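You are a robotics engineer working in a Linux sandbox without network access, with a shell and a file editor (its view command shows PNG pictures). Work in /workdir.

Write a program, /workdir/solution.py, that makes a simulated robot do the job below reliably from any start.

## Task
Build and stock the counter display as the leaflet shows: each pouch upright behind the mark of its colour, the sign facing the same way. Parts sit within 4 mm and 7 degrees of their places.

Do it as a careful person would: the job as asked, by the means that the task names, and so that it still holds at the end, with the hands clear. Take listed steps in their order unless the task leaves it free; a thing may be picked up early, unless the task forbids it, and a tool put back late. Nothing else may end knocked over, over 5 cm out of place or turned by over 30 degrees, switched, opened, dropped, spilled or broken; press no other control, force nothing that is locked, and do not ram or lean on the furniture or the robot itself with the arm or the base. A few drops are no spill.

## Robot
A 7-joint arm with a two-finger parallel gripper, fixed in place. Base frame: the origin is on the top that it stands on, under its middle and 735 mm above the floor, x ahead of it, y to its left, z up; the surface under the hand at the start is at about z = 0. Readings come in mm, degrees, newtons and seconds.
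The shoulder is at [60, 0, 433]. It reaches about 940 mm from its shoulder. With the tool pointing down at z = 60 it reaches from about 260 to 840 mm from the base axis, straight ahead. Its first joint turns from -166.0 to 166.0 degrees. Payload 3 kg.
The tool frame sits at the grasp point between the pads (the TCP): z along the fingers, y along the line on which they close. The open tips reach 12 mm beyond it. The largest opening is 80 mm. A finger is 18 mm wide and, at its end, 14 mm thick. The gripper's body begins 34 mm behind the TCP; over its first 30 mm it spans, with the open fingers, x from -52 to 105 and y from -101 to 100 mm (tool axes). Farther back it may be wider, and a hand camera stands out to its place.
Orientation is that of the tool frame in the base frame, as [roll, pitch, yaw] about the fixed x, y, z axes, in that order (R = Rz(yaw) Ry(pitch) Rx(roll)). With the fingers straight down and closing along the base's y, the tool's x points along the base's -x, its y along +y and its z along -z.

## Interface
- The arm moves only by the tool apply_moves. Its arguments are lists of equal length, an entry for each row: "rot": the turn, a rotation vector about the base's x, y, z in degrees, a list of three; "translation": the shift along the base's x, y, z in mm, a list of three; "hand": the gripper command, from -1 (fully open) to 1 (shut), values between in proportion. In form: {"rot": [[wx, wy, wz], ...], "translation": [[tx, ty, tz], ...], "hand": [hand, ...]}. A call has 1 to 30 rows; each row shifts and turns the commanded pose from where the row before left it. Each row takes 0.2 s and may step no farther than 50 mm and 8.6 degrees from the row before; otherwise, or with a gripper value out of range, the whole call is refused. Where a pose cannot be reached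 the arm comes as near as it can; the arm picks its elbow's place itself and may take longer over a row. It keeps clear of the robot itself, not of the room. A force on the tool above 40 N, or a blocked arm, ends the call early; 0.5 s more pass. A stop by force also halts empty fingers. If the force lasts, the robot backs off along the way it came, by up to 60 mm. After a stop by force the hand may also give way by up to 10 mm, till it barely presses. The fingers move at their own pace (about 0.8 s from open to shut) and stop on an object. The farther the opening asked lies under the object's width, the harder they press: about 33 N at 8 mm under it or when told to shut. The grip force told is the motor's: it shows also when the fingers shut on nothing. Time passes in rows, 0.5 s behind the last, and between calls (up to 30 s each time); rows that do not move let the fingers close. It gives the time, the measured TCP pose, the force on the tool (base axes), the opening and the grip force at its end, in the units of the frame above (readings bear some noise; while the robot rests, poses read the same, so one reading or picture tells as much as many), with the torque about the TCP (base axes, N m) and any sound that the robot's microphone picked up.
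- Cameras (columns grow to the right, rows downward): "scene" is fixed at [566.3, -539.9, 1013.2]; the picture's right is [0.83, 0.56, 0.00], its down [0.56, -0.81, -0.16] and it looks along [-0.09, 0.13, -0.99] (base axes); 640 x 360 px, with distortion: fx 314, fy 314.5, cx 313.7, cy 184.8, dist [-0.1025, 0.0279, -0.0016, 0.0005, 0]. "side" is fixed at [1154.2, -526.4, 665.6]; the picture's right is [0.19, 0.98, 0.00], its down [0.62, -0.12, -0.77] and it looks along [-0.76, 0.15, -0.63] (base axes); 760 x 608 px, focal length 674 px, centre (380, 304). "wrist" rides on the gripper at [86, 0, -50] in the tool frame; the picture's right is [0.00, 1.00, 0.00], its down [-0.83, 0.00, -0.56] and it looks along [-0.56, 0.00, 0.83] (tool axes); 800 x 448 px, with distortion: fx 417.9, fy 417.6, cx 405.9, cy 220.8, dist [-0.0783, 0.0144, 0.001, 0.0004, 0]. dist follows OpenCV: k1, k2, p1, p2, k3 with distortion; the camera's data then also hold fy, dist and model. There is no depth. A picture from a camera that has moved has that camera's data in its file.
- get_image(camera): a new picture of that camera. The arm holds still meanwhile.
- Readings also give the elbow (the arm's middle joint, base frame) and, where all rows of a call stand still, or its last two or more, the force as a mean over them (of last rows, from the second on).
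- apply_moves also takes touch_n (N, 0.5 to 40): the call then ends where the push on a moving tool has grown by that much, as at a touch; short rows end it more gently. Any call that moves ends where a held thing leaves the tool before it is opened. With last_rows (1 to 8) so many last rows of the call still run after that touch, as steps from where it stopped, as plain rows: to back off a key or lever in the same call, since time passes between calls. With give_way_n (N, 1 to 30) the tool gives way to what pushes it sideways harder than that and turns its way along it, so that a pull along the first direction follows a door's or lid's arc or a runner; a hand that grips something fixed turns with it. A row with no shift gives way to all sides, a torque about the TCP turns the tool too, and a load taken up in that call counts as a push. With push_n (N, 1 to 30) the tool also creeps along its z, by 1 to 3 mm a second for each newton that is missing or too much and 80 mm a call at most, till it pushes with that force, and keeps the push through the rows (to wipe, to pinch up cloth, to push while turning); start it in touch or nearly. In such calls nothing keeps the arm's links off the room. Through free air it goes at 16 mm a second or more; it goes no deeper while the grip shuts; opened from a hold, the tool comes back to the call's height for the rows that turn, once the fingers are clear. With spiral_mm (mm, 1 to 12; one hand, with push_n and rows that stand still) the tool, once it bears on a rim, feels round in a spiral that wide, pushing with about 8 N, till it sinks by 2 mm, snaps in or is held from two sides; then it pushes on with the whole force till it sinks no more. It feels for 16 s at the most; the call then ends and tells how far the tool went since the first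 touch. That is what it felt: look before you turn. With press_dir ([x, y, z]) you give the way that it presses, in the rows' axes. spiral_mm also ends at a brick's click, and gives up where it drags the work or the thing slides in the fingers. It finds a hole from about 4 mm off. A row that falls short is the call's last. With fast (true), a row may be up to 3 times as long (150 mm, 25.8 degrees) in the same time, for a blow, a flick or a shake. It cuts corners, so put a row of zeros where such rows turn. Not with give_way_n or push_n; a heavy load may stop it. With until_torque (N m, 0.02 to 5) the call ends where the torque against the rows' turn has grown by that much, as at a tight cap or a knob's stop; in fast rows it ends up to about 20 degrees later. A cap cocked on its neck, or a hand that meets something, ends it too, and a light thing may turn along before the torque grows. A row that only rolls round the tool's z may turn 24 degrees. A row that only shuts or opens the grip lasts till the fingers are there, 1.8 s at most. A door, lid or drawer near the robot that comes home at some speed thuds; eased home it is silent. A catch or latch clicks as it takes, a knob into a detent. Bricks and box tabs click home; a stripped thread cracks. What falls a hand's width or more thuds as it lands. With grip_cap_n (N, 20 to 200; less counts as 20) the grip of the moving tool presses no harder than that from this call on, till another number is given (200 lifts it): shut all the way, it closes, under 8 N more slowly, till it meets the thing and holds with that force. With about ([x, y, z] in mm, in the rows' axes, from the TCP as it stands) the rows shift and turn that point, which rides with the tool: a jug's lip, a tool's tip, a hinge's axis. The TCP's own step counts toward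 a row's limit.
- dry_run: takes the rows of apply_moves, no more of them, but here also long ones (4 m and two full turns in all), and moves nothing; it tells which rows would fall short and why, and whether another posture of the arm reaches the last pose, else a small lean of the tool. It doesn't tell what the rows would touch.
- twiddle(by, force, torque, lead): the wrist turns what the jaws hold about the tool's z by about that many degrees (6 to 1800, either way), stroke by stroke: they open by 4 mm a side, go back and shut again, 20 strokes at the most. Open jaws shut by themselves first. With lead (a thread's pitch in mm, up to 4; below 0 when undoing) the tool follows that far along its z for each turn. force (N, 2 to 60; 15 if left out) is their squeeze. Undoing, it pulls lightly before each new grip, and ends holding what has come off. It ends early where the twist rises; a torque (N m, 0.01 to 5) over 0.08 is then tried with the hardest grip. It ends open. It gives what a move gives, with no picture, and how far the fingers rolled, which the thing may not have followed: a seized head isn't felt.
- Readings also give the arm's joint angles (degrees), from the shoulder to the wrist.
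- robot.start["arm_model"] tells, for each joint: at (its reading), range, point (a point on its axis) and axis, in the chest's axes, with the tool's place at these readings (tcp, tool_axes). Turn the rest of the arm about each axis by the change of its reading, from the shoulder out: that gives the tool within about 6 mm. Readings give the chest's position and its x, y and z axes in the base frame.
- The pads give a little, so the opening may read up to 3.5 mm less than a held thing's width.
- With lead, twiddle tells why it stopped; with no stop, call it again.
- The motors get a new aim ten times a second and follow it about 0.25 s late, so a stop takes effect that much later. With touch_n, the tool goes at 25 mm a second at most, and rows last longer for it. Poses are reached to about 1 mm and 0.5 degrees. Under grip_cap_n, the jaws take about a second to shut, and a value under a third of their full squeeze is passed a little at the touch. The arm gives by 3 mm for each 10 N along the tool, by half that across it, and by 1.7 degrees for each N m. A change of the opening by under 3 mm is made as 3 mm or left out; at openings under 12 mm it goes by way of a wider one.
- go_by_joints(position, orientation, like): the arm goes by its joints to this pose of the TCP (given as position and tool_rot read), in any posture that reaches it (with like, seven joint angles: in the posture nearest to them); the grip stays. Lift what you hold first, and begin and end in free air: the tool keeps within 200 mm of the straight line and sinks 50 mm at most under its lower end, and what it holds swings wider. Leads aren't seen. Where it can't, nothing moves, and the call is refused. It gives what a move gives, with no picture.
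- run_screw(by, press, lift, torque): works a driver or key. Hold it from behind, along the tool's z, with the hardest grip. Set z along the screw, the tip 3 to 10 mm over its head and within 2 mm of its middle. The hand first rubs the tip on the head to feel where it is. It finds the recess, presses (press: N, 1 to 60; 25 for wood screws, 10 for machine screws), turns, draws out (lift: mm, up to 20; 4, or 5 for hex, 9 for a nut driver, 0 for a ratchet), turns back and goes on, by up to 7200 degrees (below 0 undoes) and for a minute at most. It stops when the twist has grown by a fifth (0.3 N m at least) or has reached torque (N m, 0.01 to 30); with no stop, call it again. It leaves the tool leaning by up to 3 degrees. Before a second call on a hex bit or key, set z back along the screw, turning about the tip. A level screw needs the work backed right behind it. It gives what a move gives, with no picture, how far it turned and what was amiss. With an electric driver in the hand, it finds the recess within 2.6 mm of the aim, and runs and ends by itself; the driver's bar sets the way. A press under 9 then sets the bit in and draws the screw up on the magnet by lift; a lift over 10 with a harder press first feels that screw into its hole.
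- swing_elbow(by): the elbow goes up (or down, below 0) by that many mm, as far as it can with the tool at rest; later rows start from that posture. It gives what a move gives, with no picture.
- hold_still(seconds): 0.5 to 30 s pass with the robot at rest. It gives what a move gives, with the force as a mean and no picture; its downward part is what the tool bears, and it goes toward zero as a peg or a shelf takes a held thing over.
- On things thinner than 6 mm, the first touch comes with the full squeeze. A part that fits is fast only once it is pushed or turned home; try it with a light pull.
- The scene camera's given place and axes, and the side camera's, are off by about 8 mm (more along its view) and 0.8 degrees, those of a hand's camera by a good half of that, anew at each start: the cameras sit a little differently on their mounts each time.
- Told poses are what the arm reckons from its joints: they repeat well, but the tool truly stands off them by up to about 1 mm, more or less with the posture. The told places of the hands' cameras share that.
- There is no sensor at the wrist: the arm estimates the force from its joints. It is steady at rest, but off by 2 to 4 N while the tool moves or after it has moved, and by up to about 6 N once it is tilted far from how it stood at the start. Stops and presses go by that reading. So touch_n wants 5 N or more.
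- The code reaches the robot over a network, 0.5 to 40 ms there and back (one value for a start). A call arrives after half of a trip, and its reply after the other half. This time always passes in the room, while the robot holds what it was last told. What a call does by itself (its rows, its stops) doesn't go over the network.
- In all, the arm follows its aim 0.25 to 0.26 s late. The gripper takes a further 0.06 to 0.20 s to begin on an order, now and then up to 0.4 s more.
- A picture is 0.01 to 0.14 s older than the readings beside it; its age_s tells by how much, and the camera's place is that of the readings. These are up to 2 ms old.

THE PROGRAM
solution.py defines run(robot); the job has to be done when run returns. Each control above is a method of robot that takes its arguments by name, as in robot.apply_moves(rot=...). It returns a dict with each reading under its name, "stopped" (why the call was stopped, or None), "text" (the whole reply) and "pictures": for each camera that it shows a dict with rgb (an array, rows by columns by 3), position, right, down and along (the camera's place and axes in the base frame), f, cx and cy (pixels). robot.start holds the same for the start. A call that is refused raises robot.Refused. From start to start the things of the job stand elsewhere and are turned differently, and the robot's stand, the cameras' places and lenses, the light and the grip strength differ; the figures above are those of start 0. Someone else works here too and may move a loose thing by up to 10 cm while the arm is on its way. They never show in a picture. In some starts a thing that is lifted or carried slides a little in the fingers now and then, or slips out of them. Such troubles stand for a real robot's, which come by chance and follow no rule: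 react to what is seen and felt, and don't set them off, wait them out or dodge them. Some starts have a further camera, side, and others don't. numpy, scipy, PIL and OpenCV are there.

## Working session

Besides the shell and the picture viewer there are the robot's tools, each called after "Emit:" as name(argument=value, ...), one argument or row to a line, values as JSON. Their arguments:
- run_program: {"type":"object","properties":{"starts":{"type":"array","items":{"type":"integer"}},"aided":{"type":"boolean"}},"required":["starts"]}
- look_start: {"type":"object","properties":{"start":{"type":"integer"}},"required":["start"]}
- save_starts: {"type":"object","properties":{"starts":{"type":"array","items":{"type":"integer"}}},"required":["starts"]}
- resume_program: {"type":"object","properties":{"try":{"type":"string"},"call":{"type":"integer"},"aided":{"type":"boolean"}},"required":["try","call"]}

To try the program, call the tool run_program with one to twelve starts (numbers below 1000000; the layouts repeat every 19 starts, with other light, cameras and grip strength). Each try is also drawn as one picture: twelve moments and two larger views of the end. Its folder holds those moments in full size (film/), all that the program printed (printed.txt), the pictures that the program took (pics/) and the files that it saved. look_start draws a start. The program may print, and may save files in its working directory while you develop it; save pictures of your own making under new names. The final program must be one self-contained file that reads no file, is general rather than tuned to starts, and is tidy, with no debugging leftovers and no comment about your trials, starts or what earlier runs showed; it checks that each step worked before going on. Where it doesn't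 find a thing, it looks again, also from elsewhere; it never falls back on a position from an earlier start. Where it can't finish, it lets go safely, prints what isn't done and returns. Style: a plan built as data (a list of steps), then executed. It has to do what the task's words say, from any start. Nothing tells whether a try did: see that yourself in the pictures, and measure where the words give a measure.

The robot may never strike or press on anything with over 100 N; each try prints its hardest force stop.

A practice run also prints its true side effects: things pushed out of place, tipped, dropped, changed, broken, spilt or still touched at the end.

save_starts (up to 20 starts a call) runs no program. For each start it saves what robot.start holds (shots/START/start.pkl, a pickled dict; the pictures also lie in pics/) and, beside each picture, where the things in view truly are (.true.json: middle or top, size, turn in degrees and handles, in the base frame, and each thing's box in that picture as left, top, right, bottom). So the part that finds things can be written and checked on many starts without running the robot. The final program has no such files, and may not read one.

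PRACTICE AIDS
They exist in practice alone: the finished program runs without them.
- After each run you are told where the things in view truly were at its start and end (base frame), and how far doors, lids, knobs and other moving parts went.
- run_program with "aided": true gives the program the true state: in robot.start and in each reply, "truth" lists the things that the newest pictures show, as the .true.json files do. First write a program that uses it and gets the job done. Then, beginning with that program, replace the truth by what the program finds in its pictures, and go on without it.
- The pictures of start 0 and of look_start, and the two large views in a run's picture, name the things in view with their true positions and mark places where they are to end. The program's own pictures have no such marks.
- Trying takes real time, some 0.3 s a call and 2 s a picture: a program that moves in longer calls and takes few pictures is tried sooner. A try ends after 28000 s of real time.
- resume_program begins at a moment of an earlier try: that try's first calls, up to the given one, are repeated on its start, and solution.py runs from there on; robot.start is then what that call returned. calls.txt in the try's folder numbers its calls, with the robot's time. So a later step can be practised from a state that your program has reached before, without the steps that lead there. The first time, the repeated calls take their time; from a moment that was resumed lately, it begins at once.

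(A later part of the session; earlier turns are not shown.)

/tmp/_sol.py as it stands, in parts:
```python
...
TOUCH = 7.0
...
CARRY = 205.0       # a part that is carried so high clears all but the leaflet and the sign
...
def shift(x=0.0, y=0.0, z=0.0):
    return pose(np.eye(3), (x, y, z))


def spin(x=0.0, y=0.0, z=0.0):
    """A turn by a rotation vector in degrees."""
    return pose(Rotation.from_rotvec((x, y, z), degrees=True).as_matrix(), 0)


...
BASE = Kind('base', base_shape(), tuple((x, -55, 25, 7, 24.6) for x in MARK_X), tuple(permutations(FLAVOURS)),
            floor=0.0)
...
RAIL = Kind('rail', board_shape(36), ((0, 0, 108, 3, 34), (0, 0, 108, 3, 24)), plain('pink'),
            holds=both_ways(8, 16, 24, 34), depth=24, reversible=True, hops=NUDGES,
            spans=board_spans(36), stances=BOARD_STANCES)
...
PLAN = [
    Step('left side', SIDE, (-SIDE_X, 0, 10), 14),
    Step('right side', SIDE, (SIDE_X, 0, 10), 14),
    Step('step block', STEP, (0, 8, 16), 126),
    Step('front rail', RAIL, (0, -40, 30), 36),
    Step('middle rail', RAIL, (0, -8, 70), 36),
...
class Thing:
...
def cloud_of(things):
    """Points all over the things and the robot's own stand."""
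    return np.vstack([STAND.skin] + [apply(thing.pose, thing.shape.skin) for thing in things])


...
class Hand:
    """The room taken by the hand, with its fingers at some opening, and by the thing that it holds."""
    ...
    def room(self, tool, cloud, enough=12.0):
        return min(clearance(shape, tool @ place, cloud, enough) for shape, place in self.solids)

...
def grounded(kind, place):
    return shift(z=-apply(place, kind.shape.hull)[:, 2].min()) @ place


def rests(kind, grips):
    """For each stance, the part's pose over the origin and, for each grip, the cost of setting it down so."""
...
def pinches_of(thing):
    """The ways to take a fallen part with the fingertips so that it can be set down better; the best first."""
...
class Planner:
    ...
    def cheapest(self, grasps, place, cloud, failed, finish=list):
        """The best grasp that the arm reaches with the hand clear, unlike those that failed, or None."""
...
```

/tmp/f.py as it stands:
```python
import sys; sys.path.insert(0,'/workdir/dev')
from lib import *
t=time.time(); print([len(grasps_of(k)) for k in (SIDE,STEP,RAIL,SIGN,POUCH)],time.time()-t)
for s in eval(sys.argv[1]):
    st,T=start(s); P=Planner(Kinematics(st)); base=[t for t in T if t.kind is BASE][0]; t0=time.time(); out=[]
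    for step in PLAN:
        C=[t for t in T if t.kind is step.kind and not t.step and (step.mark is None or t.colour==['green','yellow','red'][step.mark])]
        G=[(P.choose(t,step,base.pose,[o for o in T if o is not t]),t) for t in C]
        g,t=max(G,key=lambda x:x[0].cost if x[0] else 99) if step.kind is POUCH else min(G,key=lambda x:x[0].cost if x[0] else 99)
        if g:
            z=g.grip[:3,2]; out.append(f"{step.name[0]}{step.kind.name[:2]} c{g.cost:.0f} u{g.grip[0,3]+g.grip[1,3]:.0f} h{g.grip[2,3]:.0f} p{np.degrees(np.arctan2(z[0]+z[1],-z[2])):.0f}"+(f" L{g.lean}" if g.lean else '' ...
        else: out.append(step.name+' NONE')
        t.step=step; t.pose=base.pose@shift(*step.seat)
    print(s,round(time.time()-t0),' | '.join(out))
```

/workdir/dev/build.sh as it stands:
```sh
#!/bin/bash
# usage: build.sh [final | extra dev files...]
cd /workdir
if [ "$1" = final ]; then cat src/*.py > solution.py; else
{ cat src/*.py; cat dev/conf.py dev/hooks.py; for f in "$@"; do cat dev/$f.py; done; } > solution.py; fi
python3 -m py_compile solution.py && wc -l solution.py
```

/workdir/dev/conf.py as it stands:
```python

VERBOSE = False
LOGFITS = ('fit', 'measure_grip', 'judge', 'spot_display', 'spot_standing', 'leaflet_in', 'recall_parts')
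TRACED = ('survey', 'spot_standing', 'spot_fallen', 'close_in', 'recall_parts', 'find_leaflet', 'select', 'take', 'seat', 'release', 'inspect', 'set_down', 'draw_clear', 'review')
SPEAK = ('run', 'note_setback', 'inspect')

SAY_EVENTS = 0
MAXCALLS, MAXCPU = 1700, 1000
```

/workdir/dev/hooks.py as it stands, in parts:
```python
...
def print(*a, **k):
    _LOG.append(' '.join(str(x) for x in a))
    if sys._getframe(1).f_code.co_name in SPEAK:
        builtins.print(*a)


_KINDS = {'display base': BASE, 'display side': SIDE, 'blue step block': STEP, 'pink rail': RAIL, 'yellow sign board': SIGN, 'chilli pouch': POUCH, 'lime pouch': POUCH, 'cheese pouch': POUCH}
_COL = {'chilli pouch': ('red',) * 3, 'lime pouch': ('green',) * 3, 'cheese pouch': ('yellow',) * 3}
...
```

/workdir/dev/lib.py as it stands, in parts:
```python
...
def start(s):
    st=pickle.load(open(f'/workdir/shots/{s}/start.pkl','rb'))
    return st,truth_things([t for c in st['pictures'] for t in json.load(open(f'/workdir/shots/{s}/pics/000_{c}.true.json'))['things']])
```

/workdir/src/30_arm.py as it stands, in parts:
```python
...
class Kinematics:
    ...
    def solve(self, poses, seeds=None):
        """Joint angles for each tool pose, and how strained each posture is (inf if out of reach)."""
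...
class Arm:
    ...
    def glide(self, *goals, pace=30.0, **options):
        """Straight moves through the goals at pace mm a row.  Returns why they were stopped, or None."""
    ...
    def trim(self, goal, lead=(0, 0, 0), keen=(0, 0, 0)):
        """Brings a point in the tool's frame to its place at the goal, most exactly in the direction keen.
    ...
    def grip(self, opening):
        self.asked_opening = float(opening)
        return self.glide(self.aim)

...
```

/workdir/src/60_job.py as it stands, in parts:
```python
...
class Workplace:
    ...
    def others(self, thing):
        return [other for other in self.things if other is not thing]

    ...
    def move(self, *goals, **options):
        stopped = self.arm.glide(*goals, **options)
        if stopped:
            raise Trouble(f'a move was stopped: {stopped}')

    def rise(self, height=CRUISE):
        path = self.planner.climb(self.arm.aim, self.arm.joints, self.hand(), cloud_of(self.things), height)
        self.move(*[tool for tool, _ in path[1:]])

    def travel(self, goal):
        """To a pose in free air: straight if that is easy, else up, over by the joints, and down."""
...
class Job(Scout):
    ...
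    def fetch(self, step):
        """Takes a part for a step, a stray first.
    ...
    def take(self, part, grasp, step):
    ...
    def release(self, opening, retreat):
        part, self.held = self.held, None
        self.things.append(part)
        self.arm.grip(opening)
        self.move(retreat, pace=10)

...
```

```bash
cd /workdir; grep -A14 "set_down front" runs/053_start10/log.txt | grep -v "lead\|spot_display" | cut -c1-200 | head -70; grep -n "FIRM\|SLID\|SWUNG\|TWISTED\|ADRIFT\|^STILL\|ACROSS" src/[0-5]*.py | head
```

```text
[347] t=674.8 set_down front rail
    held pink rail v83 off [0.16 0.38 0.27] tilt 102 o=35.0
    fit measure_grip ['rail'] v[83] d=[-0.14  0.23 -0.36 -0.06  0.19 -0.21] s=1.00 n=42 ends=0.00 w=1
    held pink rail v84 off [-0.34  0.66 -0.07] tilt 90 o=35.0
    fit measure_grip ['rail'] v[84] d=[-0.17  0.15 -0.44 -0.04  0.15 -0.16] s=0.95 n=42 ends=0.00 w=1
  [356] apply_moves t=695.4 p=[-110.3, -368.5, 110.2] F=[-2.2, -2.1, 0.3] o=35.0 j=[-115, 60, -2, 88, 5, 110, 1] stop=stopped in row 10: the force on the tool changed by as much  []
[357] t=696.1 release
    set down at [-110.41 -368.98  110.  ] tilt 90.0 cpu 7.2
[359] t=698.7 select front rail
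    grasp [ 0.    0.   25.92] z [-0.26  0.   -0.97] x [-0.97  0.    0.26] lean [-0.  0. -0.] cost 3.2 at [ -94.84 -378.01  110.  ] seat [  0. -40.  30.] width 5.5 cpu 0.5
[359] t=698.7 take front rail
EVENT     moved v85 call 365 pink rail [-49.0, -261.0, 3.0] yaw -120.0 tilt 90 from [152.0, -396.0, 24.0] yaw -4.0
    fit fit ['rail'] v[85, 86, 87] d=[ 0.93  0.99  1.03  3.2  -0.54  0.4 ] s=0.29 n=606 ends=0.25 w=3
    fit fit ['rail'] v[85, 86, 87] d=[  3.29   6.9   -7.53  -1.16   4.34 -11.71] s=0.32 n=464 ends=0.39 w=3
    fit fit ['rail'] v[85, 86, 87] d=[-0.14  0.11 -0.05 -0.06 -0.01  0.07] s=0.28 n=391 ends=0.35 w=3
--
[442] t=868.2 set_down front rail
    held pink rail v104 off [ 0.33  0.95 -0.54] tilt 90 o=34.8
    fit measure_grip ['rail'] v[104] d=[-0.11  0.28 -0.89 -0.03  0.11 -0.03] s=0.95 n=38 ends=0.00 w=1
    held pink rail v105 off [ 0.37  0.57 -0.75] tilt 90 o=34.8
    fit measure_grip ['rail'] v[105] d=[-0.08  0.2  -0.58 -0.01  0.25  0.09] s=0.92 n=38 ends=0.00 w=1
  [451] apply_moves t=909.5 p=[-55.2, -406.2, 110.9] F=[-2.0, -2.7, -0.5] o=34.8 j=[-110, 68, -2, 76, 11, 122, 5] stop=stopped in row 9: the force on the tool changed by as much a []
[452] t=910.2 release
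    set down at [ -50.45 -398.35  110.  ] tilt 90.0 cpu 25.1
[454] t=912.9 select front rail
    grasp [ 0.   0.  27.5] z [ 0.  0. -1.] x [-1.  0. -0.] lean [-0.  0.  0.] cost 2.9 at [ -66.05 -389.37  110.  ] seat [  0. -40.  30.] width 5.5 cpu 1.0
[454] t=912.9 take front rail
EVENT     moved v106 call 460 pink rail [7.0, -289.0, 10.0] yaw 57.0 tilt 85 from [-49.0, -261.0, 3.0] yaw -120.0
    fit fit ['rail'] v[106, 107, 108] d=[ 2.65 -0.09 -3.02  2.02  2.96  0.15] s=0.32 n=604 ends=0.30 w=3
    fit fit ['rail'] v[106, 107, 108] d=[-0.95  2.85  3.15 -6.06  7.57  3.6 ] s=0.26 n=539 ends=0.27 w=3
    fit fit ['rail'] v[106, 107, 108] d=[-0.41  0.22  0.05  0.09  0.11 -0.33] s=0.27 n=346 ends=0.29 w=3
--
[537] t=1086.9 set_down front rail
    held pink rail v125 off [-0.29 -0.97  0.71] tilt 91 o=35.0
    fit measure_grip ['rail'] v[125] d=[-0.07  0.24 -0.27  0.01  0.25  0.19] s=0.93 n=40 ends=0.00 w=1
    held pink rail v126 off [ 2.99 -2.62  0.1 ] tilt 90 o=35.0
    fit measure_grip ['rail'] v[126] d=[ 0.12  0.27  0.53  0.03 -0.92  0.16] s=0.90 n=40 ends=0.00 w=1
  [546] apply_moves t=1132.9 p=[-110.4, -405.6, 79.3] F=[-2.7, -4.3, -1.3] o=35.0 j=[-102, 72, -4, 72, -14, 117, -12] stop=stopped in row 7: the force on the tool changed by as much a []
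[547] t=1133.6 release
    set down at [-110.26 -398.12  110.  ] tilt 90.0 cpu 30.6
[549] t=1136.1 select front rail
    grasp [-16.     0.    25.14] z [ 0.14 -0.   -0.99] x [ 0.99 -0.    0.14] lean [ 0. -0.  0.] cost 2.4 at [ -92.26 -398.11  110.  ] seat [  0. -40.  30.] width 5.5 cpu 0.6
[549] t=1136.1 take front rail
EVENT     moved v127 call 555 pink rail [-111.0, -274.0, 3.0] yaw -90.0 tilt 90 from [-49.0, -261.0, 3.0] yaw -120.0
    fit fit ['rail'] v[127, 128, 129] d=[ 2.19  2.42 -0.16  1.94  2.52  0.28] s=0.25 n=416 ends=0.33 w=1
    fit fit ['rail'] v[127, 128, 129] d=[  9.1  -11.89  10.2  -15.91  -0.91  -3.32] s=0.29 n=626 ends=0.28 w=3
    fit fit ['rail'] v[127, 128, 129] d=[ 0.13  0.34 -1.39 -0.39  1.69  0.6 ] s=0.31 n=486 ends=0.26 w=2
--
[632] t=1300.8 set_down front rail
    held pink rail v146 off [0.67 1.17 0.33] tilt 90 o=34.8
    fit measure_grip ['rail'] v[146] d=[-0.11  0.06  0.48  0.02  0.36 -0.06] s=0.95 n=38 ends=0.00 w=1
    held pink rail v147 off [0.11 0.74 0.47] tilt 90 o=34.8
    fit measure_grip ['rail'] v[147] d=[-0.1   0.12  0.43  0.03  0.44 -0.18] s=1.00 n=38 ends=0.00 w=1
  [641] apply_moves t=1322.5 p=[-118.9, -463.5, 146.1] F=[-0.6, -1.5, -1.2] o=34.8 j=[-125, 67, 2, 70, 29, 120, -159] stop=stopped in row 10: the force on the tool changed by as much  []
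[642] t=1323.2 release
    set down at [-110.57 -458.52  110.  ] tilt 90.0 cpu 5.7
[644] t=1325.6 select front rail
    grasp [-16.    0.   27.5] z [ 0.  0. -1.] x [-1.  0. -0.] lean [-0.  0.  0.] cost 2.1 at [-119.6  -442.95  110.  ] seat [  0. -40.  30.] width 5.5 cpu 0.5
[644] t=1325.6 take front rail
EVENT     moved v148 call 650 pink rail [-16.0, -419.0, 23.0] yaw 7.0 tilt 40 from [7.0, -289.0, 10.0] yaw 57.0
EVENT     moved v148 call 650 pink rail [148.0, -436.0, 24.0] yaw -3.0 tilt 6 from [149.0, -435.0, 24.0] yaw -4.0
EVENT     moved v148 call 650 pink rail [150.0, -393.0, 24.0] yaw -3.0 tilt 5 from [152.0, -396.0, 24.0] yaw -4.0
EVENT     moved v148 call 650 yellow sign board [152.0, -351.0, 40.0] yaw -3.0 tilt 8 from [154.0, -356.0, 40.0] yaw -4.0
src/20_vision.py:6:STILL = (1.5, 1.5, 0.6, 0.3, 0.3, 0.7)
src/20_vision.py:8:ACROSS = (0.3, 1.2, 0.4, 0.3, 0.3, 0.7)
src/20_vision.py:10:ADRIFT = (1.5, 1.5, 1.5, 2, 2, 2)
src/20_vision.py:12:FIRM = (0.8, 1.2, 0.6, 0.4, 0.4, 0.4)
src/20_vision.py:13:SLID = (1, 1.2, 6, 0.6, 3, 0.5)
src/20_vision.py:14:SWUNG = (3, 1.2, 6, 0.6, 14, 0.5)
src/20_vision.py:15:TWISTED = (3, 3, 3, 6, 5, 4)
src/55_astray.py:131:            fit = fit_edges(views, kind.shape, fit.pose, ADRIFT, known)
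```

```bash
cd /workdir; cat > dev/stand3.py <<'E'

SPEAK += ('_work',)
MAXCALLS = 420


def _work(self):
    arm = self.arm
    D = {(t['name'], tuple(t['centre'])): t for t in arm.robot.start['truth'] if t['name'] in _KINDS}
    self.things = [Thing(_KINDS[t['name']], shift(*t['centre'][:2], t['foot_top_z'][0]) @ spin(z=t['yaw']), _COL.get(t['name'], _KINDS[t['name']].colourings[0])) for t in D.values()]
    self.base = next(t for t in self.things if t.kind is BASE)
    self.locate = lambda *a: None
    self.look_at = lambda *a, **k: []
    self.look = lambda: None
    step = PLAN[3]
    self.fetch(step)
    rail = self.held
    self.rise(CARRY)
    best = None
    for yaw, roll in product((60, 240), (25, -25)):
        place = grounded(RAIL, shift(-49, -290) @ spin(z=yaw) @ spin(x=roll))
        strain = arm.kinematics.solve([place @ self.grip])[1][0]
        if best is None or strain < best[0]:
            best = strain, place
    self.travel(shift(z=40) @ best[1] @ self.grip)
    self.move(shift(z=3) @ best[1] @ self.grip, pace=8)
    self.release(60, shift(z=120) @ arm.aim)

    def where():
        for cam in ('scene', 'wrist'):
            tr = [t for t in arm.robot.get_image(camera=cam)['truth'] if t['name'] == 'pink rail' and t['centre'][0] < 90]
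            if tr:
                return tr[0]

    variants = [(0, 1.5), (1, 1.5), (0, 0), (0.5, 1.5), (1, 0), (1.5, 1.5), (0, 0.5), (2, 1.5)]
    first = int(abs(arm.robot.start['pictures']['scene']['position'][0]) * 10) % 8
    for trial in range(8):
        bias, lift = variants[(first + trial) % 8]
        self.rise()
        t = where()
        if t is None or t['centre'][2] > 4:
            print('not flat', t); return
        rail.pose = shift(*t['centre'][:2], 3) @ spin(z=t['yaw']) @ spin(x=90) @ shift(z=-18)
        rail.astray, self.tried[step] = True, []
        grasp = self.planner.cheapest(pinches_of(rail), rail.pose, cloud_of(self.others(rail)), ())
        self.take(rail, grasp, step)
        options = []
        for (rest, cost), yaw in product(list(rests(RAIL, self.grip[None]))[1:3], (150, 330)):
            place = shift(-110, -369) @ spin(z=yaw) @ rest
            if np.isfinite(cost[0]) and (place @ self.grip)[1, 2] > 0:
                options.append((cost[0] + arm.kinematics.solve([place @ self.grip])[1][0], place))
        place = min(options, key=lambda o: o[0])[1]
        n = np.array([0.5, 0.866, 0])
        place = shift(-110, -369) @ spin(*bias * np.cross(n, (0, 0, 1))) @ shift(110, 369) @ place
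        goal = place @ self.grip
        self.rise(CARRY)
        self.travel(shift(z=35) @ goal)
        self.move(shift(z=10) @ goal, pace=8)
        arm.trim(shift(z=10) @ goal)
        p0 = arm.tool[:3, 3]
        arm.glide(shift(z=-26) @ arm.aim, pace=1.5, touch_n=TOUCH)
        p1 = arm.tool[:3, 3]
        if lift:
            self.move(shift(z=lift) @ arm.aim)
        p2, f = arm.tool[:3, 3], arm.reading['wrist_force']
        self.held = None
        self.things.append(rail)
        arm.grip(self.grasp.ajar)
        p3 = arm.tool[:3, 3]
        arm.rest(1)
        a = where()
        self.move(arm.aim @ shift(z=-50), pace=10)
        arm.rest(1)
        b = where()
        s = lambda t: t and (round(float((np.array(t['centre']) - (-110, -369, 0)) @ n)), t['centre'][2])
        print(f'bias {bias} lift {lift} grip {self.grip[:3, 3].round()} o {arm.opening} dn %.1f %.1f %.1f dz %.1f %.1f' % ((p1 - p0) @ n, (p2 - p0) @ n, (p3 - p0) @ n, (p2 - p1)[2], (p3 - p1)[2]), s(a), s(b))
        if b and b['centre'][2] > 100:
            self.move(shift(z=60) @ arm.aim)
            arm.grip(0)
            self.move(arm.aim @ shift(z=65), pace=6)
            self.move(arm.aim @ shift(z=-65))
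        rail.pose = shift(-49, -261, 3) @ spin(z=60) @ spin(x=90) @ shift(z=-18)


Job.work = _work
Job.withdraw = lambda self: None
E
dev/build.sh stand3
```

```text
2508 solution.py
```

Emit:
run_program(
  starts=[10,105],
  aided=true,
)

```text
start 10: the program ran to its end; ended at 28 s after 11 calls; force stops 1, the hardest at 40 N; side effects: cd rail0 is still touched; cd sign is still touched; picture: runs/055_start10/film.png
truly, at the start (base frame, mm): display base middle [411.0, -418.0, 12.0], turned 76.0 degrees; display side middle [110.0, -260.0, 90.0], turned -4.0 degrees; display side middle [200.0, -265.0, 90.0], turned -4.0 degrees; blue step block middle [696.0, -484.0, 37.0], turned -3.0 degrees; pink rail middle [147.0, -475.0, 24.0], turned -4.0 degrees; pink rail middle [149.0, -435.0, 24.0], turned -4.0 degrees; pink rail middle [152.0, -396.0, 24.0], turned -4.0 degrees; yellow sign board middle [154.0, -356.0, 40.0], turned -4.0 degrees; chilli pouch middle [620.0, -417.0, 52.0], turned -3.0 degrees; lime pouch middle [700.0, -422.0, 52.0], turned -3.0 degrees; cheese pouch middle [780.0, -426.0, 52.0], turned -3.0 degrees; cheese pouch middle [624.0, -337.0, 52.0], turned -3.0 degrees; chilli pouch middle [704.0, -342.0, 52.0], turned -3.0 degrees; lime pouch middle [784.0, -346.0, 52.0], turned -3.0 degrees; counter display leaflet middle [491.0, -44.0, 133.0], turned 9.0 degrees
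truly, at the end (base frame, mm): display base middle [411.0, -418.0, 12.0], turned 76.0 degrees; display side middle [110.0, -260.0, 90.0], turned -4.0 degrees; display side middle [200.0, -265.0, 90.0], turned -4.0 degrees; blue step block middle [696.0, -484.0, 37.0], turned -3.0 degrees; pink rail middle [-43.0, -295.0, 72.0], turned 60.0 degrees; pink rail middle [149.0, -435.0, 24.0], turned -4.0 degrees; pink rail middle [152.0, -396.0, 24.0], turned -4.0 degrees; yellow sign board middle [154.0, -356.0, 40.0], turned -4.0 degrees; chilli pouch middle [620.0, -417.0, 52.0], turned -3.0 degrees; lime pouch middle [700.0, -422.0, 52.0], turned -3.0 degrees; cheese pouch middle [780.0, -426.0, 52.0], turned -3.0 degrees; cheese pouch middle [624.0, -337.0, 52.0], turned -3.0 degrees; chilli pouch middle [704.0, -342.0, 52.0], turned -3.0 degrees; lime pouch middle [784.0, -346.0, 52.0], turned -3.0 degrees; display parts tray middle [155.0, -351.0, 13.0], turned -4.0 degrees; yellow t-shirt middle [-286.0, -301.0, 35.0], its own corners (two of the hem, then the upper outer ends) [[-226.0, -277.0, 1.0], [-277.0, -324.0, 1.0], [-392.0, -290.0, 1.0], [-311.0, -262.0, 1.0]], the middle of its top edge [-302.0, -280.0, 77.0], 17% lying open
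 in move
    raise Trouble(f'a move was stopped: {stopped}')
<run_path>.Trouble: a move was stopped: stopped in row 12: the force on the tool passed its limit at 40 N (the readings are from after the stop); the commanded pose is now the measured one

   base [ 411. -418.] 76.0 marks ('green', 'yellow', 'red')
END calls 11 pics 0 time 28.2 cpu 7

start 105: the program ran to its end; ended at 30 s after 11 calls; force stops 1, the hardest at 40 N; side effects: cd rail0 is still touched; cd sign is still touched; picture: runs/055_start105/film.png
truly, at the start (base frame, mm): display base middle [411.0, -418.0, 12.0], turned 76.0 degrees; display side middle [110.0, -260.0, 90.0], turned -4.0 degrees; display side middle [200.0, -265.0, 90.0], turned -4.0 degrees; blue step block middle [696.0, -484.0, 37.0], turned -3.0 degrees; pink rail middle [147.0, -475.0, 24.0], turned -4.0 degrees; pink rail middle [149.0, -435.0, 24.0], turned -4.0 degrees; pink rail middle [152.0, -396.0, 24.0], turned -4.0 degrees; yellow sign board middle [154.0, -356.0, 40.0], turned -4.0 degrees; chilli pouch middle [620.0, -417.0, 52.0], turned -3.0 degrees; lime pouch middle [700.0, -422.0, 52.0], turned -3.0 degrees; cheese pouch middle [780.0, -426.0, 52.0], turned -3.0 degrees; cheese pouch middle [624.0, -337.0, 52.0], turned -3.0 degrees; chilli pouch middle [704.0, -342.0, 52.0], turned -3.0 degrees; lime pouch middle [784.0, -346.0, 52.0], turned -3.0 degrees; counter display leaflet middle [491.0, -44.0, 133.0], turned 9.0 degrees
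truly, at the end (base frame, mm): display base middle [411.0, -418.0, 12.0], turned 76.0 degrees; display side middle [110.0, -260.0, 90.0], turned -4.0 degrees; display side middle [200.0, -265.0, 90.0], turned -4.0 degrees; blue step block middle [696.0, -484.0, 37.0], turned -3.0 degrees; pink rail middle [-43.0, -295.0, 73.0], turned 60.0 degrees; pink rail middle [149.0, -435.0, 24.0], turned -4.0 degrees; pink rail middle [152.0, -396.0, 24.0], turned -4.0 degrees; yellow sign board middle [154.0, -356.0, 40.0], turned -4.0 degrees; chilli pouch middle [620.0, -417.0, 52.0], turned -3.0 degrees; lime pouch middle [700.0, -422.0, 52.0], turned -3.0 degrees; cheese pouch middle [780.0, -426.0, 52.0], turned -3.0 degrees; cheese pouch middle [624.0, -337.0, 52.0], turned -3.0 degrees; chilli pouch middle [704.0, -342.0, 52.0], turned -3.0 degrees; lime pouch middle [784.0, -346.0, 52.0], turned -3.0 degrees; display parts tray middle [155.0, -351.0, 13.0], turned -4.0 degrees; yellow t-shirt middle [-286.0, -301.0, 35.0], its own corners (two of the hem, then the upper outer ends) [[-226.0, -277.0, 1.0], [-277.0, -324.0, 1.0], [-392.0, -290.0, 1.0], [-311.0, -262.0, 1.0]], the middle of its top edge [-302.0, -280.0, 77.0], 17% lying open
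 in move
    raise Trouble(f'a move was stopped: {stopped}')
<run_path>.Trouble: a move was stopped: stopped in row 12: the force on the tool passed its limit at 40 N (the readings are from after the stop); the commanded pose is now the measured one

   base [ 411. -418.] 76.0 marks ('green', 'yellow', 'red')
END calls 11 pics 0 time 30.2 cpu 9
```

```bash
cd /workdir; python3 - <<'E'
p='dev/stand3.py'; s=open(p).read()
s=s.replace("for yaw, roll in product((60, 240), (25, -25)):","for yaw, roll in product((60, 240, 90, 270), (14, -14)):").replace("shift(-49, -290)","shift(-70, -310)")
s=s.replace("        if best is None or","        strain += 100 * (Hand(60).room(place @ self.grip, cloud_of(self.things)) < 8)\n        if best is None or")
s=s.replace("self.release(60, shift(z=120) @ arm.aim)","self.release(60, shift(z=60) @ arm.aim)")
open(p,'w').write(s)
E
dev/build.sh stand3
```

```text
2509 solution.py
```

Emit:
run_program(
  starts=[10,105],
  aided=true,
)

```text
start 10: the program ran to its end; ended at 53 s after 24 calls; force stops 0; side effects: none; picture: runs/056_start10/film.png
truly, at the start (base frame, mm): display base middle [411.0, -418.0, 12.0], turned 76.0 degrees; display side middle [110.0, -260.0, 90.0], turned -4.0 degrees; display side middle [200.0, -265.0, 90.0], turned -4.0 degrees; blue step block middle [696.0, -484.0, 37.0], turned -3.0 degrees; pink rail middle [147.0, -475.0, 24.0], turned -4.0 degrees; pink rail middle [149.0, -435.0, 24.0], turned -4.0 degrees; pink rail middle [152.0, -396.0, 24.0], turned -4.0 degrees; yellow sign board middle [154.0, -356.0, 40.0], turned -4.0 degrees; chilli pouch middle [620.0, -417.0, 52.0], turned -3.0 degrees; lime pouch middle [700.0, -422.0, 52.0], turned -3.0 degrees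; cheese pouch middle [780.0, -426.0, 52.0], turned -3.0 degrees; cheese pouch middle [624.0, -337.0, 52.0], turned -3.0 degrees; chilli pouch middle [704.0, -342.0, 52.0], turned -3.0 degrees; lime pouch middle [784.0, -346.0, 52.0], turned -3.0 degrees; counter display leaflet middle [491.0, -44.0, 133.0], turned 9.0 degrees
truly, at the end (base frame, mm): display base middle [411.0, -418.0, 12.0], turned 76.0 degrees; display side middle [110.0, -260.0, 90.0], turned -4.0 degrees; display side middle [200.0, -265.0, 90.0], turned -4.0 degrees; blue step block middle [696.0, -484.0, 37.0], turned -3.0 degrees; pink rail middle [-88.0, -321.0, 3.0], turned -90.0 degrees; pink rail middle [149.0, -435.0, 24.0], turned -4.0 degrees; pink rail middle [152.0, -396.0, 24.0], turned -4.0 degrees; yellow sign board middle [154.0, -356.0, 40.0], turned -4.0 degrees; chilli pouch middle [620.0, -417.0, 52.0], turned -3.0 degrees; lime pouch middle [700.0, -422.0, 52.0], turned -3.0 degrees; cheese pouch middle [780.0, -426.0, 52.0], turned -3.0 degrees; cheese pouch middle [624.0, -337.0, 52.0], turned -3.0 degrees; chilli pouch middle [704.0, -342.0, 52.0], turned -3.0 degrees; lime pouch middle [784.0, -346.0, 52.0], turned -3.0 degrees; yellow t-shirt middle [-286.0, -301.0, 35.0], its own corners (two of the hem, then the upper outer ends) [[-226.0, -277.0, 1.0], [-277.0, -324.0, 1.0], [-392.0, -290.0, 1.0], [-311.0, -262.0, 1.0]], the middle of its top edge [-302.0, -280.0, 77.0], 17% lying open; display parts tray middle [155.0, -351.0, 13.0], turned -4.0 degrees
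^^^^^^^^^^^^^^^^^^^^^^^^^
  File "solution.py", line 1583, in move
    raise Trouble(f'a move was stopped: {stopped}')
<run_path>.Trouble: a move was stopped: stopped in row 9: the held thing left the tool; the commanded pose is now the measured one

   base [ 411. -418.] 76.0 marks ('green', 'yellow', 'red')
END calls 24 pics 0 time 53.0 cpu 13

start 105: the program ran to its end; ended at 49 s after 22 calls; force stops 0; side effects: none; picture: runs/056_start105/film.png
truly, at the start (base frame, mm): display base middle [411.0, -418.0, 12.0], turned 76.0 degrees; display side middle [110.0, -260.0, 90.0], turned -4.0 degrees; display side middle [200.0, -265.0, 90.0], turned -4.0 degrees; blue step block middle [696.0, -484.0, 37.0], turned -3.0 degrees; pink rail middle [147.0, -475.0, 24.0], turned -4.0 degrees; pink rail middle [149.0, -435.0, 24.0], turned -4.0 degrees; pink rail middle [152.0, -396.0, 24.0], turned -4.0 degrees; yellow sign board middle [154.0, -356.0, 40.0], turned -4.0 degrees; chilli pouch middle [620.0, -417.0, 52.0], turned -3.0 degrees; lime pouch middle [700.0, -422.0, 52.0], turned -3.0 degrees; cheese pouch middle [780.0, -426.0, 52.0], turned -3.0 degrees; cheese pouch middle [624.0, -337.0, 52.0], turned -3.0 degrees; chilli pouch middle [704.0, -342.0, 52.0], turned -3.0 degrees; lime pouch middle [784.0, -346.0, 52.0], turned -3.0 degrees; counter display leaflet middle [491.0, -44.0, 133.0], turned 9.0 degrees
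truly, at the end (base frame, mm): display base middle [411.0, -418.0, 12.0], turned 76.0 degrees; display side middle [110.0, -260.0, 90.0], turned -4.0 degrees; display side middle [200.0, -265.0, 90.0], turned -4.0 degrees; blue step block middle [696.0, -484.0, 37.0], turned -3.0 degrees; pink rail middle [-106.0, -244.0, 3.0], turned -90.0 degrees; pink rail middle [149.0, -435.0, 24.0], turned -4.0 degrees; pink rail middle [152.0, -396.0, 24.0], turned -4.0 degrees; yellow sign board middle [154.0, -356.0, 40.0], turned -4.0 degrees; chilli pouch middle [620.0, -417.0, 52.0], turned -3.0 degrees; lime pouch middle [700.0, -422.0, 52.0], turned -3.0 degrees; cheese pouch middle [780.0, -426.0, 52.0], turned -3.0 degrees; cheese pouch middle [624.0, -337.0, 52.0], turned -3.0 degrees; chilli pouch middle [704.0, -342.0, 52.0], turned -3.0 degrees; lime pouch middle [784.0, -346.0, 52.0], turned -3.0 degrees; yellow t-shirt middle [-286.0, -301.0, 35.0], its own corners (two of the hem, then the upper outer ends) [[-226.0, -277.0, 1.0], [-277.0, -324.0, 1.0], [-392.0, -290.0, 1.0], [-311.0, -262.0, 1.0]], the middle of its top edge [-302.0, -280.0, 77.0], 17% lying open; display parts tray middle [155.0, -351.0, 13.0], turned -4.0 degrees
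^^^^^^^^^
  File "solution.py", line 2394, in wrapped
    r = f(self, *a, **k)
  File "solution.py", line 1971, in take
    raise Trouble(f'the fingers met something at the {part.kind.name}')
<run_path>.Trouble: the fingers met something at the rail

   base [ 411. -418.] 76.0 marks ('green', 'yellow', 'red')
END calls 22 pics 0 time 49.0 cpu 12
```

```bash
cd /workdir; cut -c1-220 runs/056_start10/log.txt | head -20; cut -c1-220 runs/056_start105/log.txt | head -20; cat runs/056_start105/calls.txt
```

```text
[0] t=0.0 select front rail
[0] t=0.0 select front rail
    grasp [ 0.   0.  27.5] z [ 0.  0. -1.] x [-1.  0. -0.] lean [-0.  0.  0.] cost 0.3 at [ 147. -475.    6.] seat [  0. -40.  30.] width 5.5 cpu 6.9
[0] t=0.0 take front rail
[12] t=31.9 release
[16] t=38.4 take front rail
  [24] apply_moves t=53.0 p=[-92.3, -332.2, 217.5] F=[-0.7, 0.1, -1.2] o=0.0 j=[-112, -4, -3, 162, -1, 21, -24] stop=stopped in row 9: the held thing left the tool; the commande []
^^^^^^^^^^^^^^^^^^^^^^^^^
  File "solution.py", line 1583, in move
    raise Trouble(f'a move was stopped: {stopped}')
<run_path>.Trouble: a move was stopped: stopped in row 9: the held thing left the tool; the commanded pose is now the measured one

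   base [ 411. -418.] 76.0 marks ('green', 'yellow', 'red')
END calls 24 pics 0 time 53.0 cpu 13
[0] t=0.0 select front rail
[0] t=0.0 select front rail
    grasp [ 0.   0.  27.5] z [ 0.  0. -1.] x [-1.  0. -0.] lean [-0.  0.  0.] cost 0.3 at [ 147. -475.    6.] seat [  0. -40.  30.] width 5.5 cpu 6.7
[0] t=0.0 take front rail
[12] t=31.9 release
[16] t=38.4 take front rail
  [21] apply_moves t=47.6 p=[-83.3, -310.4, 18.1] F=[-0.6, -0.2, 0.6] o=52.4 j=[-115, 41, 1, 153, 2, -14, -27] stop=stopped in row 6: the force on the tool changed by as much a []
^^^^^^^^^
  File "solution.py", line 2394, in wrapped
    r = f(self, *a, **k)
  File "solution.py", line 1971, in take
    raise Trouble(f'the fingers met something at the {part.kind.name}')
<run_path>.Trouble: the fingers met something at the rail

   base [ 411. -418.] 76.0 marks ('green', 'yellow', 'red')
END calls 22 pics 0 time 49.0 cpu 12
1 8.7 s apply_moves
2 12.3 s go_by_joints
3 15.0 s apply_moves
4 15.8 s apply_moves
5 17.7 s apply_moves
6 18.6 s apply_moves
7 20.1 s apply_moves
8 22.6 s apply_moves
9 25.8 s apply_moves
10 27.5 s go_by_joints
11 30.4 s apply_moves
12 31.9 s apply_moves
13 33.2 s apply_moves
14 35.2 s apply_moves
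15 38.4 s apply_moves
16 38.4 s get_image
17 40.5 s apply_moves
18 42.2 s go_by_joints
19 45.1 s apply_moves
20 45.9 s apply_moves
21 47.6 s apply_moves
22 49.0 s apply_moves
```

View /workdir/runs/056_start105/film.png

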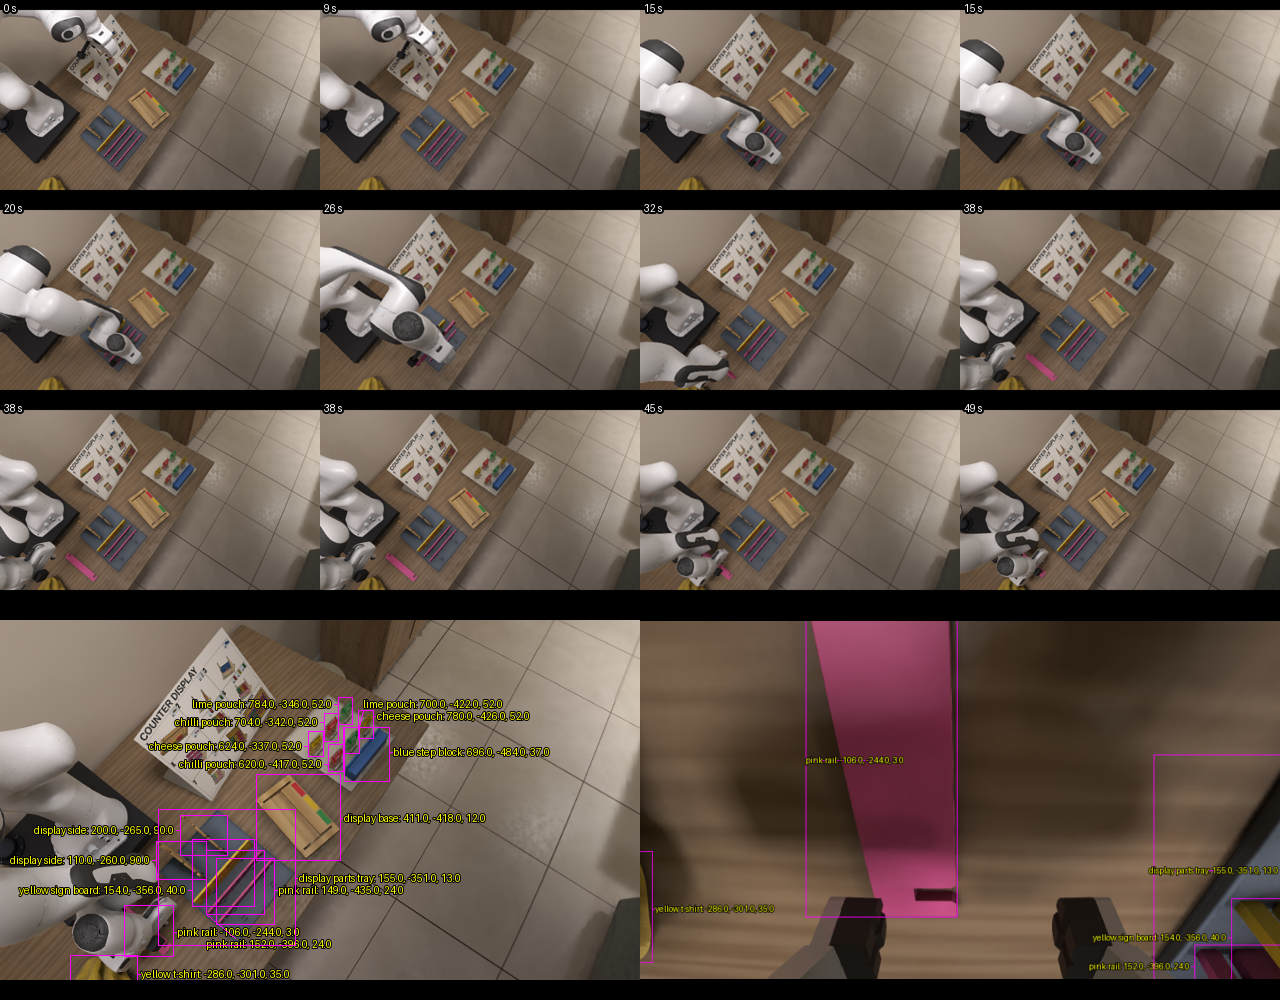

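```bash
cd /workdir; python3 - <<'E'
p='dev/stand3.py'; s=open(p).read()
a=s.index("    for trial in range(8):"); b=s.index("Job.work = _work")
body=s[a:b].split('\n')[1:]
new="    def once(trial):\n"+'\n'.join(body).rstrip().replace("print('not flat', t); return","print('not flat', t and t['centre']); return True")+'''

    for trial in range(9):
        try:
            if once(trial):
                return
        except Trouble as e:
            print('trouble', str(e)[:60])
            arm.aim = arm.tool
            self.held = None
            if rail not in self.things:
                self.things.append(rail)
            arm.grip(60)


'''
open(p,'w').write(s[:a]+new+s[b:])
E
dev/build.sh stand3
```

```text
2521 solution.py
```

Emit:
run_program(
  starts=[10,105,29],
  aided=true,
)

```text
start 10: the program ran to its end; ended at 338 s after 165 calls; force stops 2, the hardest at 40 N; side effects: none; picture: runs/057_start10/film.png
truly, at the start (base frame, mm): display base middle [411.0, -418.0, 12.0], turned 76.0 degrees; display side middle [110.0, -260.0, 90.0], turned -4.0 degrees; display side middle [200.0, -265.0, 90.0], turned -4.0 degrees; blue step block middle [696.0, -484.0, 37.0], turned -3.0 degrees; pink rail middle [147.0, -475.0, 24.0], turned -4.0 degrees; pink rail middle [149.0, -435.0, 24.0], turned -4.0 degrees; pink rail middle [152.0, -396.0, 24.0], turned -4.0 degrees; yellow sign board middle [154.0, -356.0, 40.0], turned -4.0 degrees; chilli pouch middle [620.0, -417.0, 52.0], turned -3.0 degrees; lime pouch middle [700.0, -422.0, 52.0], turned -3.0 degrees; cheese pouch middle [780.0, -426.0, 52.0], turned -3.0 degrees; cheese pouch middle [624.0, -337.0, 52.0], turned -3.0 degrees; chilli pouch middle [704.0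, -342.0, 52.0], turned -3.0 degrees; lime pouch middle [784.0, -346.0, 52.0], turned -3.0 degrees; counter display leaflet middle [491.0, -44.0, 133.0], turned 9.0 degrees
truly, at the end (base frame, mm): display base middle [411.0, -418.0, 12.0], turned 76.0 degrees; display side middle [110.0, -260.0, 90.0], turned -4.0 degrees; display side middle [200.0, -265.0, 90.0], turned -4.0 degrees; blue step block middle [696.0, -484.0, 37.0], turned -3.0 degrees; pink rail middle [-170.0, -480.0, 3.0], turned 60.0 degrees; pink rail middle [149.0, -435.0, 24.0], turned -4.0 degrees; pink rail middle [152.0, -396.0, 24.0], turned -4.0 degrees; yellow sign board middle [154.0, -356.0, 40.0], turned -4.0 degrees; chilli pouch middle [620.0, -417.0, 52.0], turned -3.0 degrees; lime pouch middle [700.0, -422.0, 52.0], turned -3.0 degrees; cheese pouch middle [780.0, -426.0, 52.0], turned -3.0 degrees; cheese pouch middle [624.0, -337.0, 52.0], turned -3.0 degrees; chilli pouch middle [704.0, -342.0, 52.0], turned -3.0 degrees; lime pouch middle [784.0, -346.0, 52.0], turned -3.0 degrees; yellow t-shirt middle [-286.0, -301.0, 35.0], its own corners (two of the hem, then the upper outer ends) [[-226.0, -277.0, 1.0], [-277.0, -324.0, 1.0], [-392.0, -290.0, 1.0], [-311.0, -262.0, 1.0]], the middle of its top edge [-302.0, -280.0, 77.0], 17% lying open; display parts tray middle [155.0, -351.0, 13.0], turned -4.0 degrees
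trouble a move was stopped: stopped in row 8: the held thing left th
solution.py:2480: UserWarning: Gimbal lock detected. Setting third angle to zero since it is not possible to uniquely determine all angles.
  self.travel(shift(z=35) @ goal)
trouble a move was stopped: the arm fell short
trouble a move was stopped: the arm fell short
Not done: left side, right side, step block, front rail, middle rail, back rail, back middle pouch, back left pouch, back right pouch, front middle pouch, front left pouch, front right pouch, sign
   base [ 411. -418.] 76.0 marks ('green', 'yellow', 'red')
END calls 165 pics 0 time 337.9 cpu 41

start 105: the program ran to its end; ended at 432 s after 218 calls; force stops 5, the hardest at 40 N; side effects: none; picture: runs/057_start105/film.png
truly, at the start (base frame, mm): display base middle [411.0, -418.0, 12.0], turned 76.0 degrees; display side middle [110.0, -260.0, 90.0], turned -4.0 degrees; display side middle [200.0, -265.0, 90.0], turned -4.0 degrees; blue step block middle [696.0, -484.0, 37.0], turned -3.0 degrees; pink rail middle [147.0, -475.0, 24.0], turned -4.0 degrees; pink rail middle [149.0, -435.0, 24.0], turned -4.0 degrees; pink rail middle [152.0, -396.0, 24.0], turned -4.0 degrees; yellow sign board middle [154.0, -356.0, 40.0], turned -4.0 degrees; chilli pouch middle [620.0, -417.0, 52.0], turned -3.0 degrees; lime pouch middle [700.0, -422.0, 52.0], turned -3.0 degrees; cheese pouch middle [780.0, -426.0, 52.0], turned -3.0 degrees; cheese pouch middle [624.0, -337.0, 52.0], turned -3.0 degrees; chilli pouch middle [704.0, -342.0, 52.0], turned -3.0 degrees; lime pouch middle [784.0, -346.0, 52.0], turned -3.0 degrees; counter display leaflet middle [491.0, -44.0, 133.0], turned 9.0 degrees
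truly, at the end (base frame, mm): display base middle [411.0, -418.0, 12.0], turned 76.0 degrees; display side middle [110.0, -260.0, 90.0], turned -4.0 degrees; display side middle [200.0, -265.0, 90.0], turned -4.0 degrees; blue step block middle [696.0, -484.0, 37.0], turned -3.0 degrees; pink rail middle [-47.0, -262.0, 3.0], turned -120.0 degrees; pink rail middle [149.0, -435.0, 24.0], turned -4.0 degrees; pink rail middle [152.0, -396.0, 24.0], turned -4.0 degrees; yellow sign board middle [154.0, -356.0, 40.0], turned -4.0 degrees; chilli pouch middle [620.0, -417.0, 52.0], turned -3.0 degrees; lime pouch middle [700.0, -422.0, 52.0], turned -3.0 degrees; cheese pouch middle [780.0, -426.0, 52.0], turned -3.0 degrees; cheese pouch middle [624.0, -337.0, 52.0], turned -3.0 degrees; chilli pouch middle [704.0, -342.0, 52.0], turned -3.0 degrees; lime pouch middle [784.0, -346.0, 52.0], turned -3.0 degrees; yellow t-shirt middle [-286.0, -301.0, 35.0], its own corners (two of the hem, then the upper outer ends) [[-226.0, -277.0, 1.0], [-277.0, -324.0, 1.0], [-392.0, -290.0, 1.0], [-311.0, -262.0, 1.0]], the middle of its top edge [-302.0, -280.0, 77.0], 17% lying open; display parts tray middle [155.0, -351.0, 13.0], turned -4.0 degrees
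solution.py:2480: UserWarning: Gimbal lock detected. Setting third angle to zero since it is not possible to uniquely determine all angles.
  self.travel(shift(z=35) @ goal)
Not done: left side, right side, step block, front rail, middle rail, back rail, back middle pouch, back left pouch, back right pouch, front middle pouch, front left pouch, front right pouch, sign
   base [ 411. -418.] 76.0 marks ('green', 'yellow', 'red')
END calls 218 pics 0 time 432.4 cpu 45

start 29: the program ran to its end; ended at 377 s after 202 calls; force stops 4, the hardest at 40 N; side effects: cd rail0 is still touched; picture: runs/057_start29/film.png
truly, at the start (base frame, mm): display base middle [411.0, -418.0, 12.0], turned 76.0 degrees; display side middle [110.0, -260.0, 90.0], turned -4.0 degrees; display side middle [200.0, -265.0, 90.0], turned -4.0 degrees; blue step block middle [696.0, -484.0, 37.0], turned -3.0 degrees; pink rail middle [147.0, -475.0, 24.0], turned -4.0 degrees; pink rail middle [149.0, -435.0, 24.0], turned -4.0 degrees; pink rail middle [152.0, -396.0, 24.0], turned -4.0 degrees; yellow sign board middle [154.0, -356.0, 40.0], turned -4.0 degrees; chilli pouch middle [620.0, -417.0, 52.0], turned -3.0 degrees; lime pouch middle [700.0, -422.0, 52.0], turned -3.0 degrees; cheese pouch middle [780.0, -426.0, 52.0], turned -3.0 degrees; cheese pouch middle [624.0, -337.0, 52.0], turned -3.0 degrees; chilli pouch middle [704.0, -342.0, 52.0], turned -3.0 degrees; lime pouch middle [784.0, -346.0, 52.0], turned -3.0 degrees; display parts tray middle [155.0, -351.0, 13.0], turned -4.0 degrees; counter display leaflet middle [491.0, -44.0, 133.0], turned 9.0 degrees
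truly, at the end (base frame, mm): display base middle [411.0, -418.0, 12.0], turned 76.0 degrees; display side middle [110.0, -260.0, 90.0], turned -4.0 degrees; display side middle [200.0, -265.0, 90.0], turned -4.0 degrees; blue step block middle [696.0, -484.0, 37.0], turned -3.0 degrees; pink rail middle [-141.0, -422.0, 88.0], turned -119.0 degrees; pink rail middle [149.0, -435.0, 24.0], turned -4.0 degrees; pink rail middle [152.0, -396.0, 24.0], turned -4.0 degrees; yellow sign board middle [154.0, -356.0, 40.0], turned -4.0 degrees; chilli pouch middle [620.0, -417.0, 52.0], turned -3.0 degrees; lime pouch middle [700.0, -422.0, 52.0], turned -3.0 degrees; cheese pouch middle [780.0, -426.0, 52.0], turned -3.0 degrees; cheese pouch middle [624.0, -337.0, 52.0], turned -3.0 degrees; chilli pouch middle [704.0, -342.0, 52.0], turned -3.0 degrees; lime pouch middle [784.0, -346.0, 52.0], turned -3.0 degrees; yellow t-shirt middle [-286.0, -301.0, 35.0], its own corners (two of the hem, then the upper outer ends) [[-226.0, -277.0, 1.0], [-277.0, -324.0, 1.0], [-392.0, -290.0, 1.0], [-311.0, -262.0, 1.0]], the middle of its top edge [-302.0, -280.0, 77.0], 17% lying open; display parts tray middle [155.0, -351.0, 13.0], turned -4.0 degrees
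trouble the fingers did not get the rail
Not done: left side, right side, step block, front rail, middle rail, back rail, back middle pouch, back left pouch, back right pouch, front middle pouch, front left pouch, front right pouch, sign
   base [ 411. -418.] 76.0 marks ('green', 'yellow', 'red')
END calls 202 pics 0 time 377.3 cpu 43
```

```bash
cd /workdir; for s in 10 105 29; do echo == $s; grep "^bias\|^trouble\|40 N" runs/057_start$s/log.txt | cut -c1-200; done
```

```text
== 10
bias 1 lift 0 grip [ 0.  9. 18.] o 51.7 dn -0.4 -0.4 -0.4 dz 0.0 -0.1 (-30, 107.0) (-65, 89.0)
bias 1.5 lift 1.5 grip [ 0.  9. 18.] o 51.7 dn -0.4 -0.4 -0.4 dz 1.2 1.3 (123, 3.0) (123, 3.0)
trouble a move was stopped: stopped in row 8: the held thing left th
bias 2 lift 1.5 grip [ 0.  9. 18.] o 51.7 dn 0.3 0.0 0.1 dz 0.9 0.9 (-32, 106.0) (-61, 86.0)
bias 0 lift 1.5 grip [ 0.  9. 18.] o 51.7 dn -1.0 -0.9 -0.9 dz 1.4 1.4 (123, 3.0) (123, 3.0)
bias 1 lift 1.5 grip [ 4. 10. 18.] o 51.7 dn -0.8 -0.7 -0.7 dz 1.4 1.3 (-24, 108.0) (-62, 92.0)
bias 0 lift 0 grip [ 0.  9. 18.] o 51.7 dn 0.1 0.1 0.1 dz 0.0 -0.1 (-29, 107.0) (-64, 90.0)
trouble a move was stopped: the arm fell short
trouble a move was stopped: the arm fell short
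== 105
bias 2 lift 1.5 grip [ 0.  9. 18.] o 51.7 dn -0.1 0.0 0.0 dz 1.1 1.0 (-32, 106.0) (-52, 81.0)
bias 0 lift 1.5 grip [ 0.  9. 18.] o 51.7 dn 0.3 0.4 0.4 dz 1.1 1.1 (-28, 107.0) (-63, 90.0)
bias 1 lift 1.5 grip [ 0.  9. 18.] o 51.7 dn -0.9 -0.5 -0.5 dz 1.5 1.5 (-30, 107.0) (-64, 88.0)
bias 0 lift 0 grip [ 0. 10. 18.] o 51.7 dn -0.2 -0.2 -0.2 dz 0.0 -0.1 (-30, 107.0) (-55, 84.0)
bias 0.5 lift 1.5 grip [ 0. 10. 18.] o 51.7 dn -0.3 0.6 0.6 dz 1.3 1.3 (-30, 107.0) (-64, 90.0)
bias 1 lift 0 grip [ 0.  9. 18.] o 51.7 dn -0.3 -0.3 0.4 dz 0.0 -0.4 (1, 110.0) (1, 110.0)
bias 1.5 lift 1.5 grip [-4. 10. 18.] o 51.7 dn -1.1 -0.8 -0.8 dz 1.0 1.0 (-26, 108.0) (-63, 91.0)
bias 0 lift 0.5 grip [ 0.  9. 18.] o 51.7 dn -0.4 -0.4 -0.4 dz 0.0 -0.1 (0, 110.0) (0, 110.0)
bias 2 lift 1.5 grip [ 4. 10. 18.] o 51.7 dn -0.4 -0.4 -0.4 dz 1.1 1.1 (0, 110.0) (0, 110.0)
== 29
bias 0.5 lift 1.5 grip [ 0.  9. 18.] o 52.0 dn 0.1 0.4 0.3 dz 1.3 1.3 (-1, 110.0) (-1, 110.0)
bias 1 lift 0 grip [-4. 11. 18.] o 52.0 dn -0.8 -0.8 0.3 dz 0.0 -0.3 (-25, 108.0) (-63, 91.0)
bias 1.5 lift 1.5 grip [ 0.  9. 18.] o 52.0 dn -0.5 -0.6 -0.6 dz 1.4 1.4 (123, 3.0) (123, 3.0)
bias 0 lift 0.5 grip [-4. 10. 18.] o 52.0 dn 0.2 0.2 0.2 dz 0.0 -0.1 (123, 3.0) (123, 3.0)
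bias 2 lift 1.5 grip [ 4. 10. 18.] o 51.7 dn -0.7 -0.6 -0.6 dz 1.3 1.3 (-1, 110.0) (-1, 110.0)
bias 0 lift 1.5 grip [-4. 10. 18.] o 52.0 dn -0.3 -0.1 -0.2 dz 1.3 1.3 (-23, 108.0) (-60, 93.0)
bias 1 lift 1.5 grip [ 0.  9. 18.] o 52.0 dn 0.0 0.2 0.2 dz 1.2 1.1 (-31, 107.0) (-64, 89.0)
trouble the fingers did not get the rail
bias 0.5 lift 1.5 grip [ 0.  9. 18.] o 52.0 dn -0.1 -0.2 -0.2 dz 1.4 1.4 (-30, 107.0) (-61, 88.0)
```

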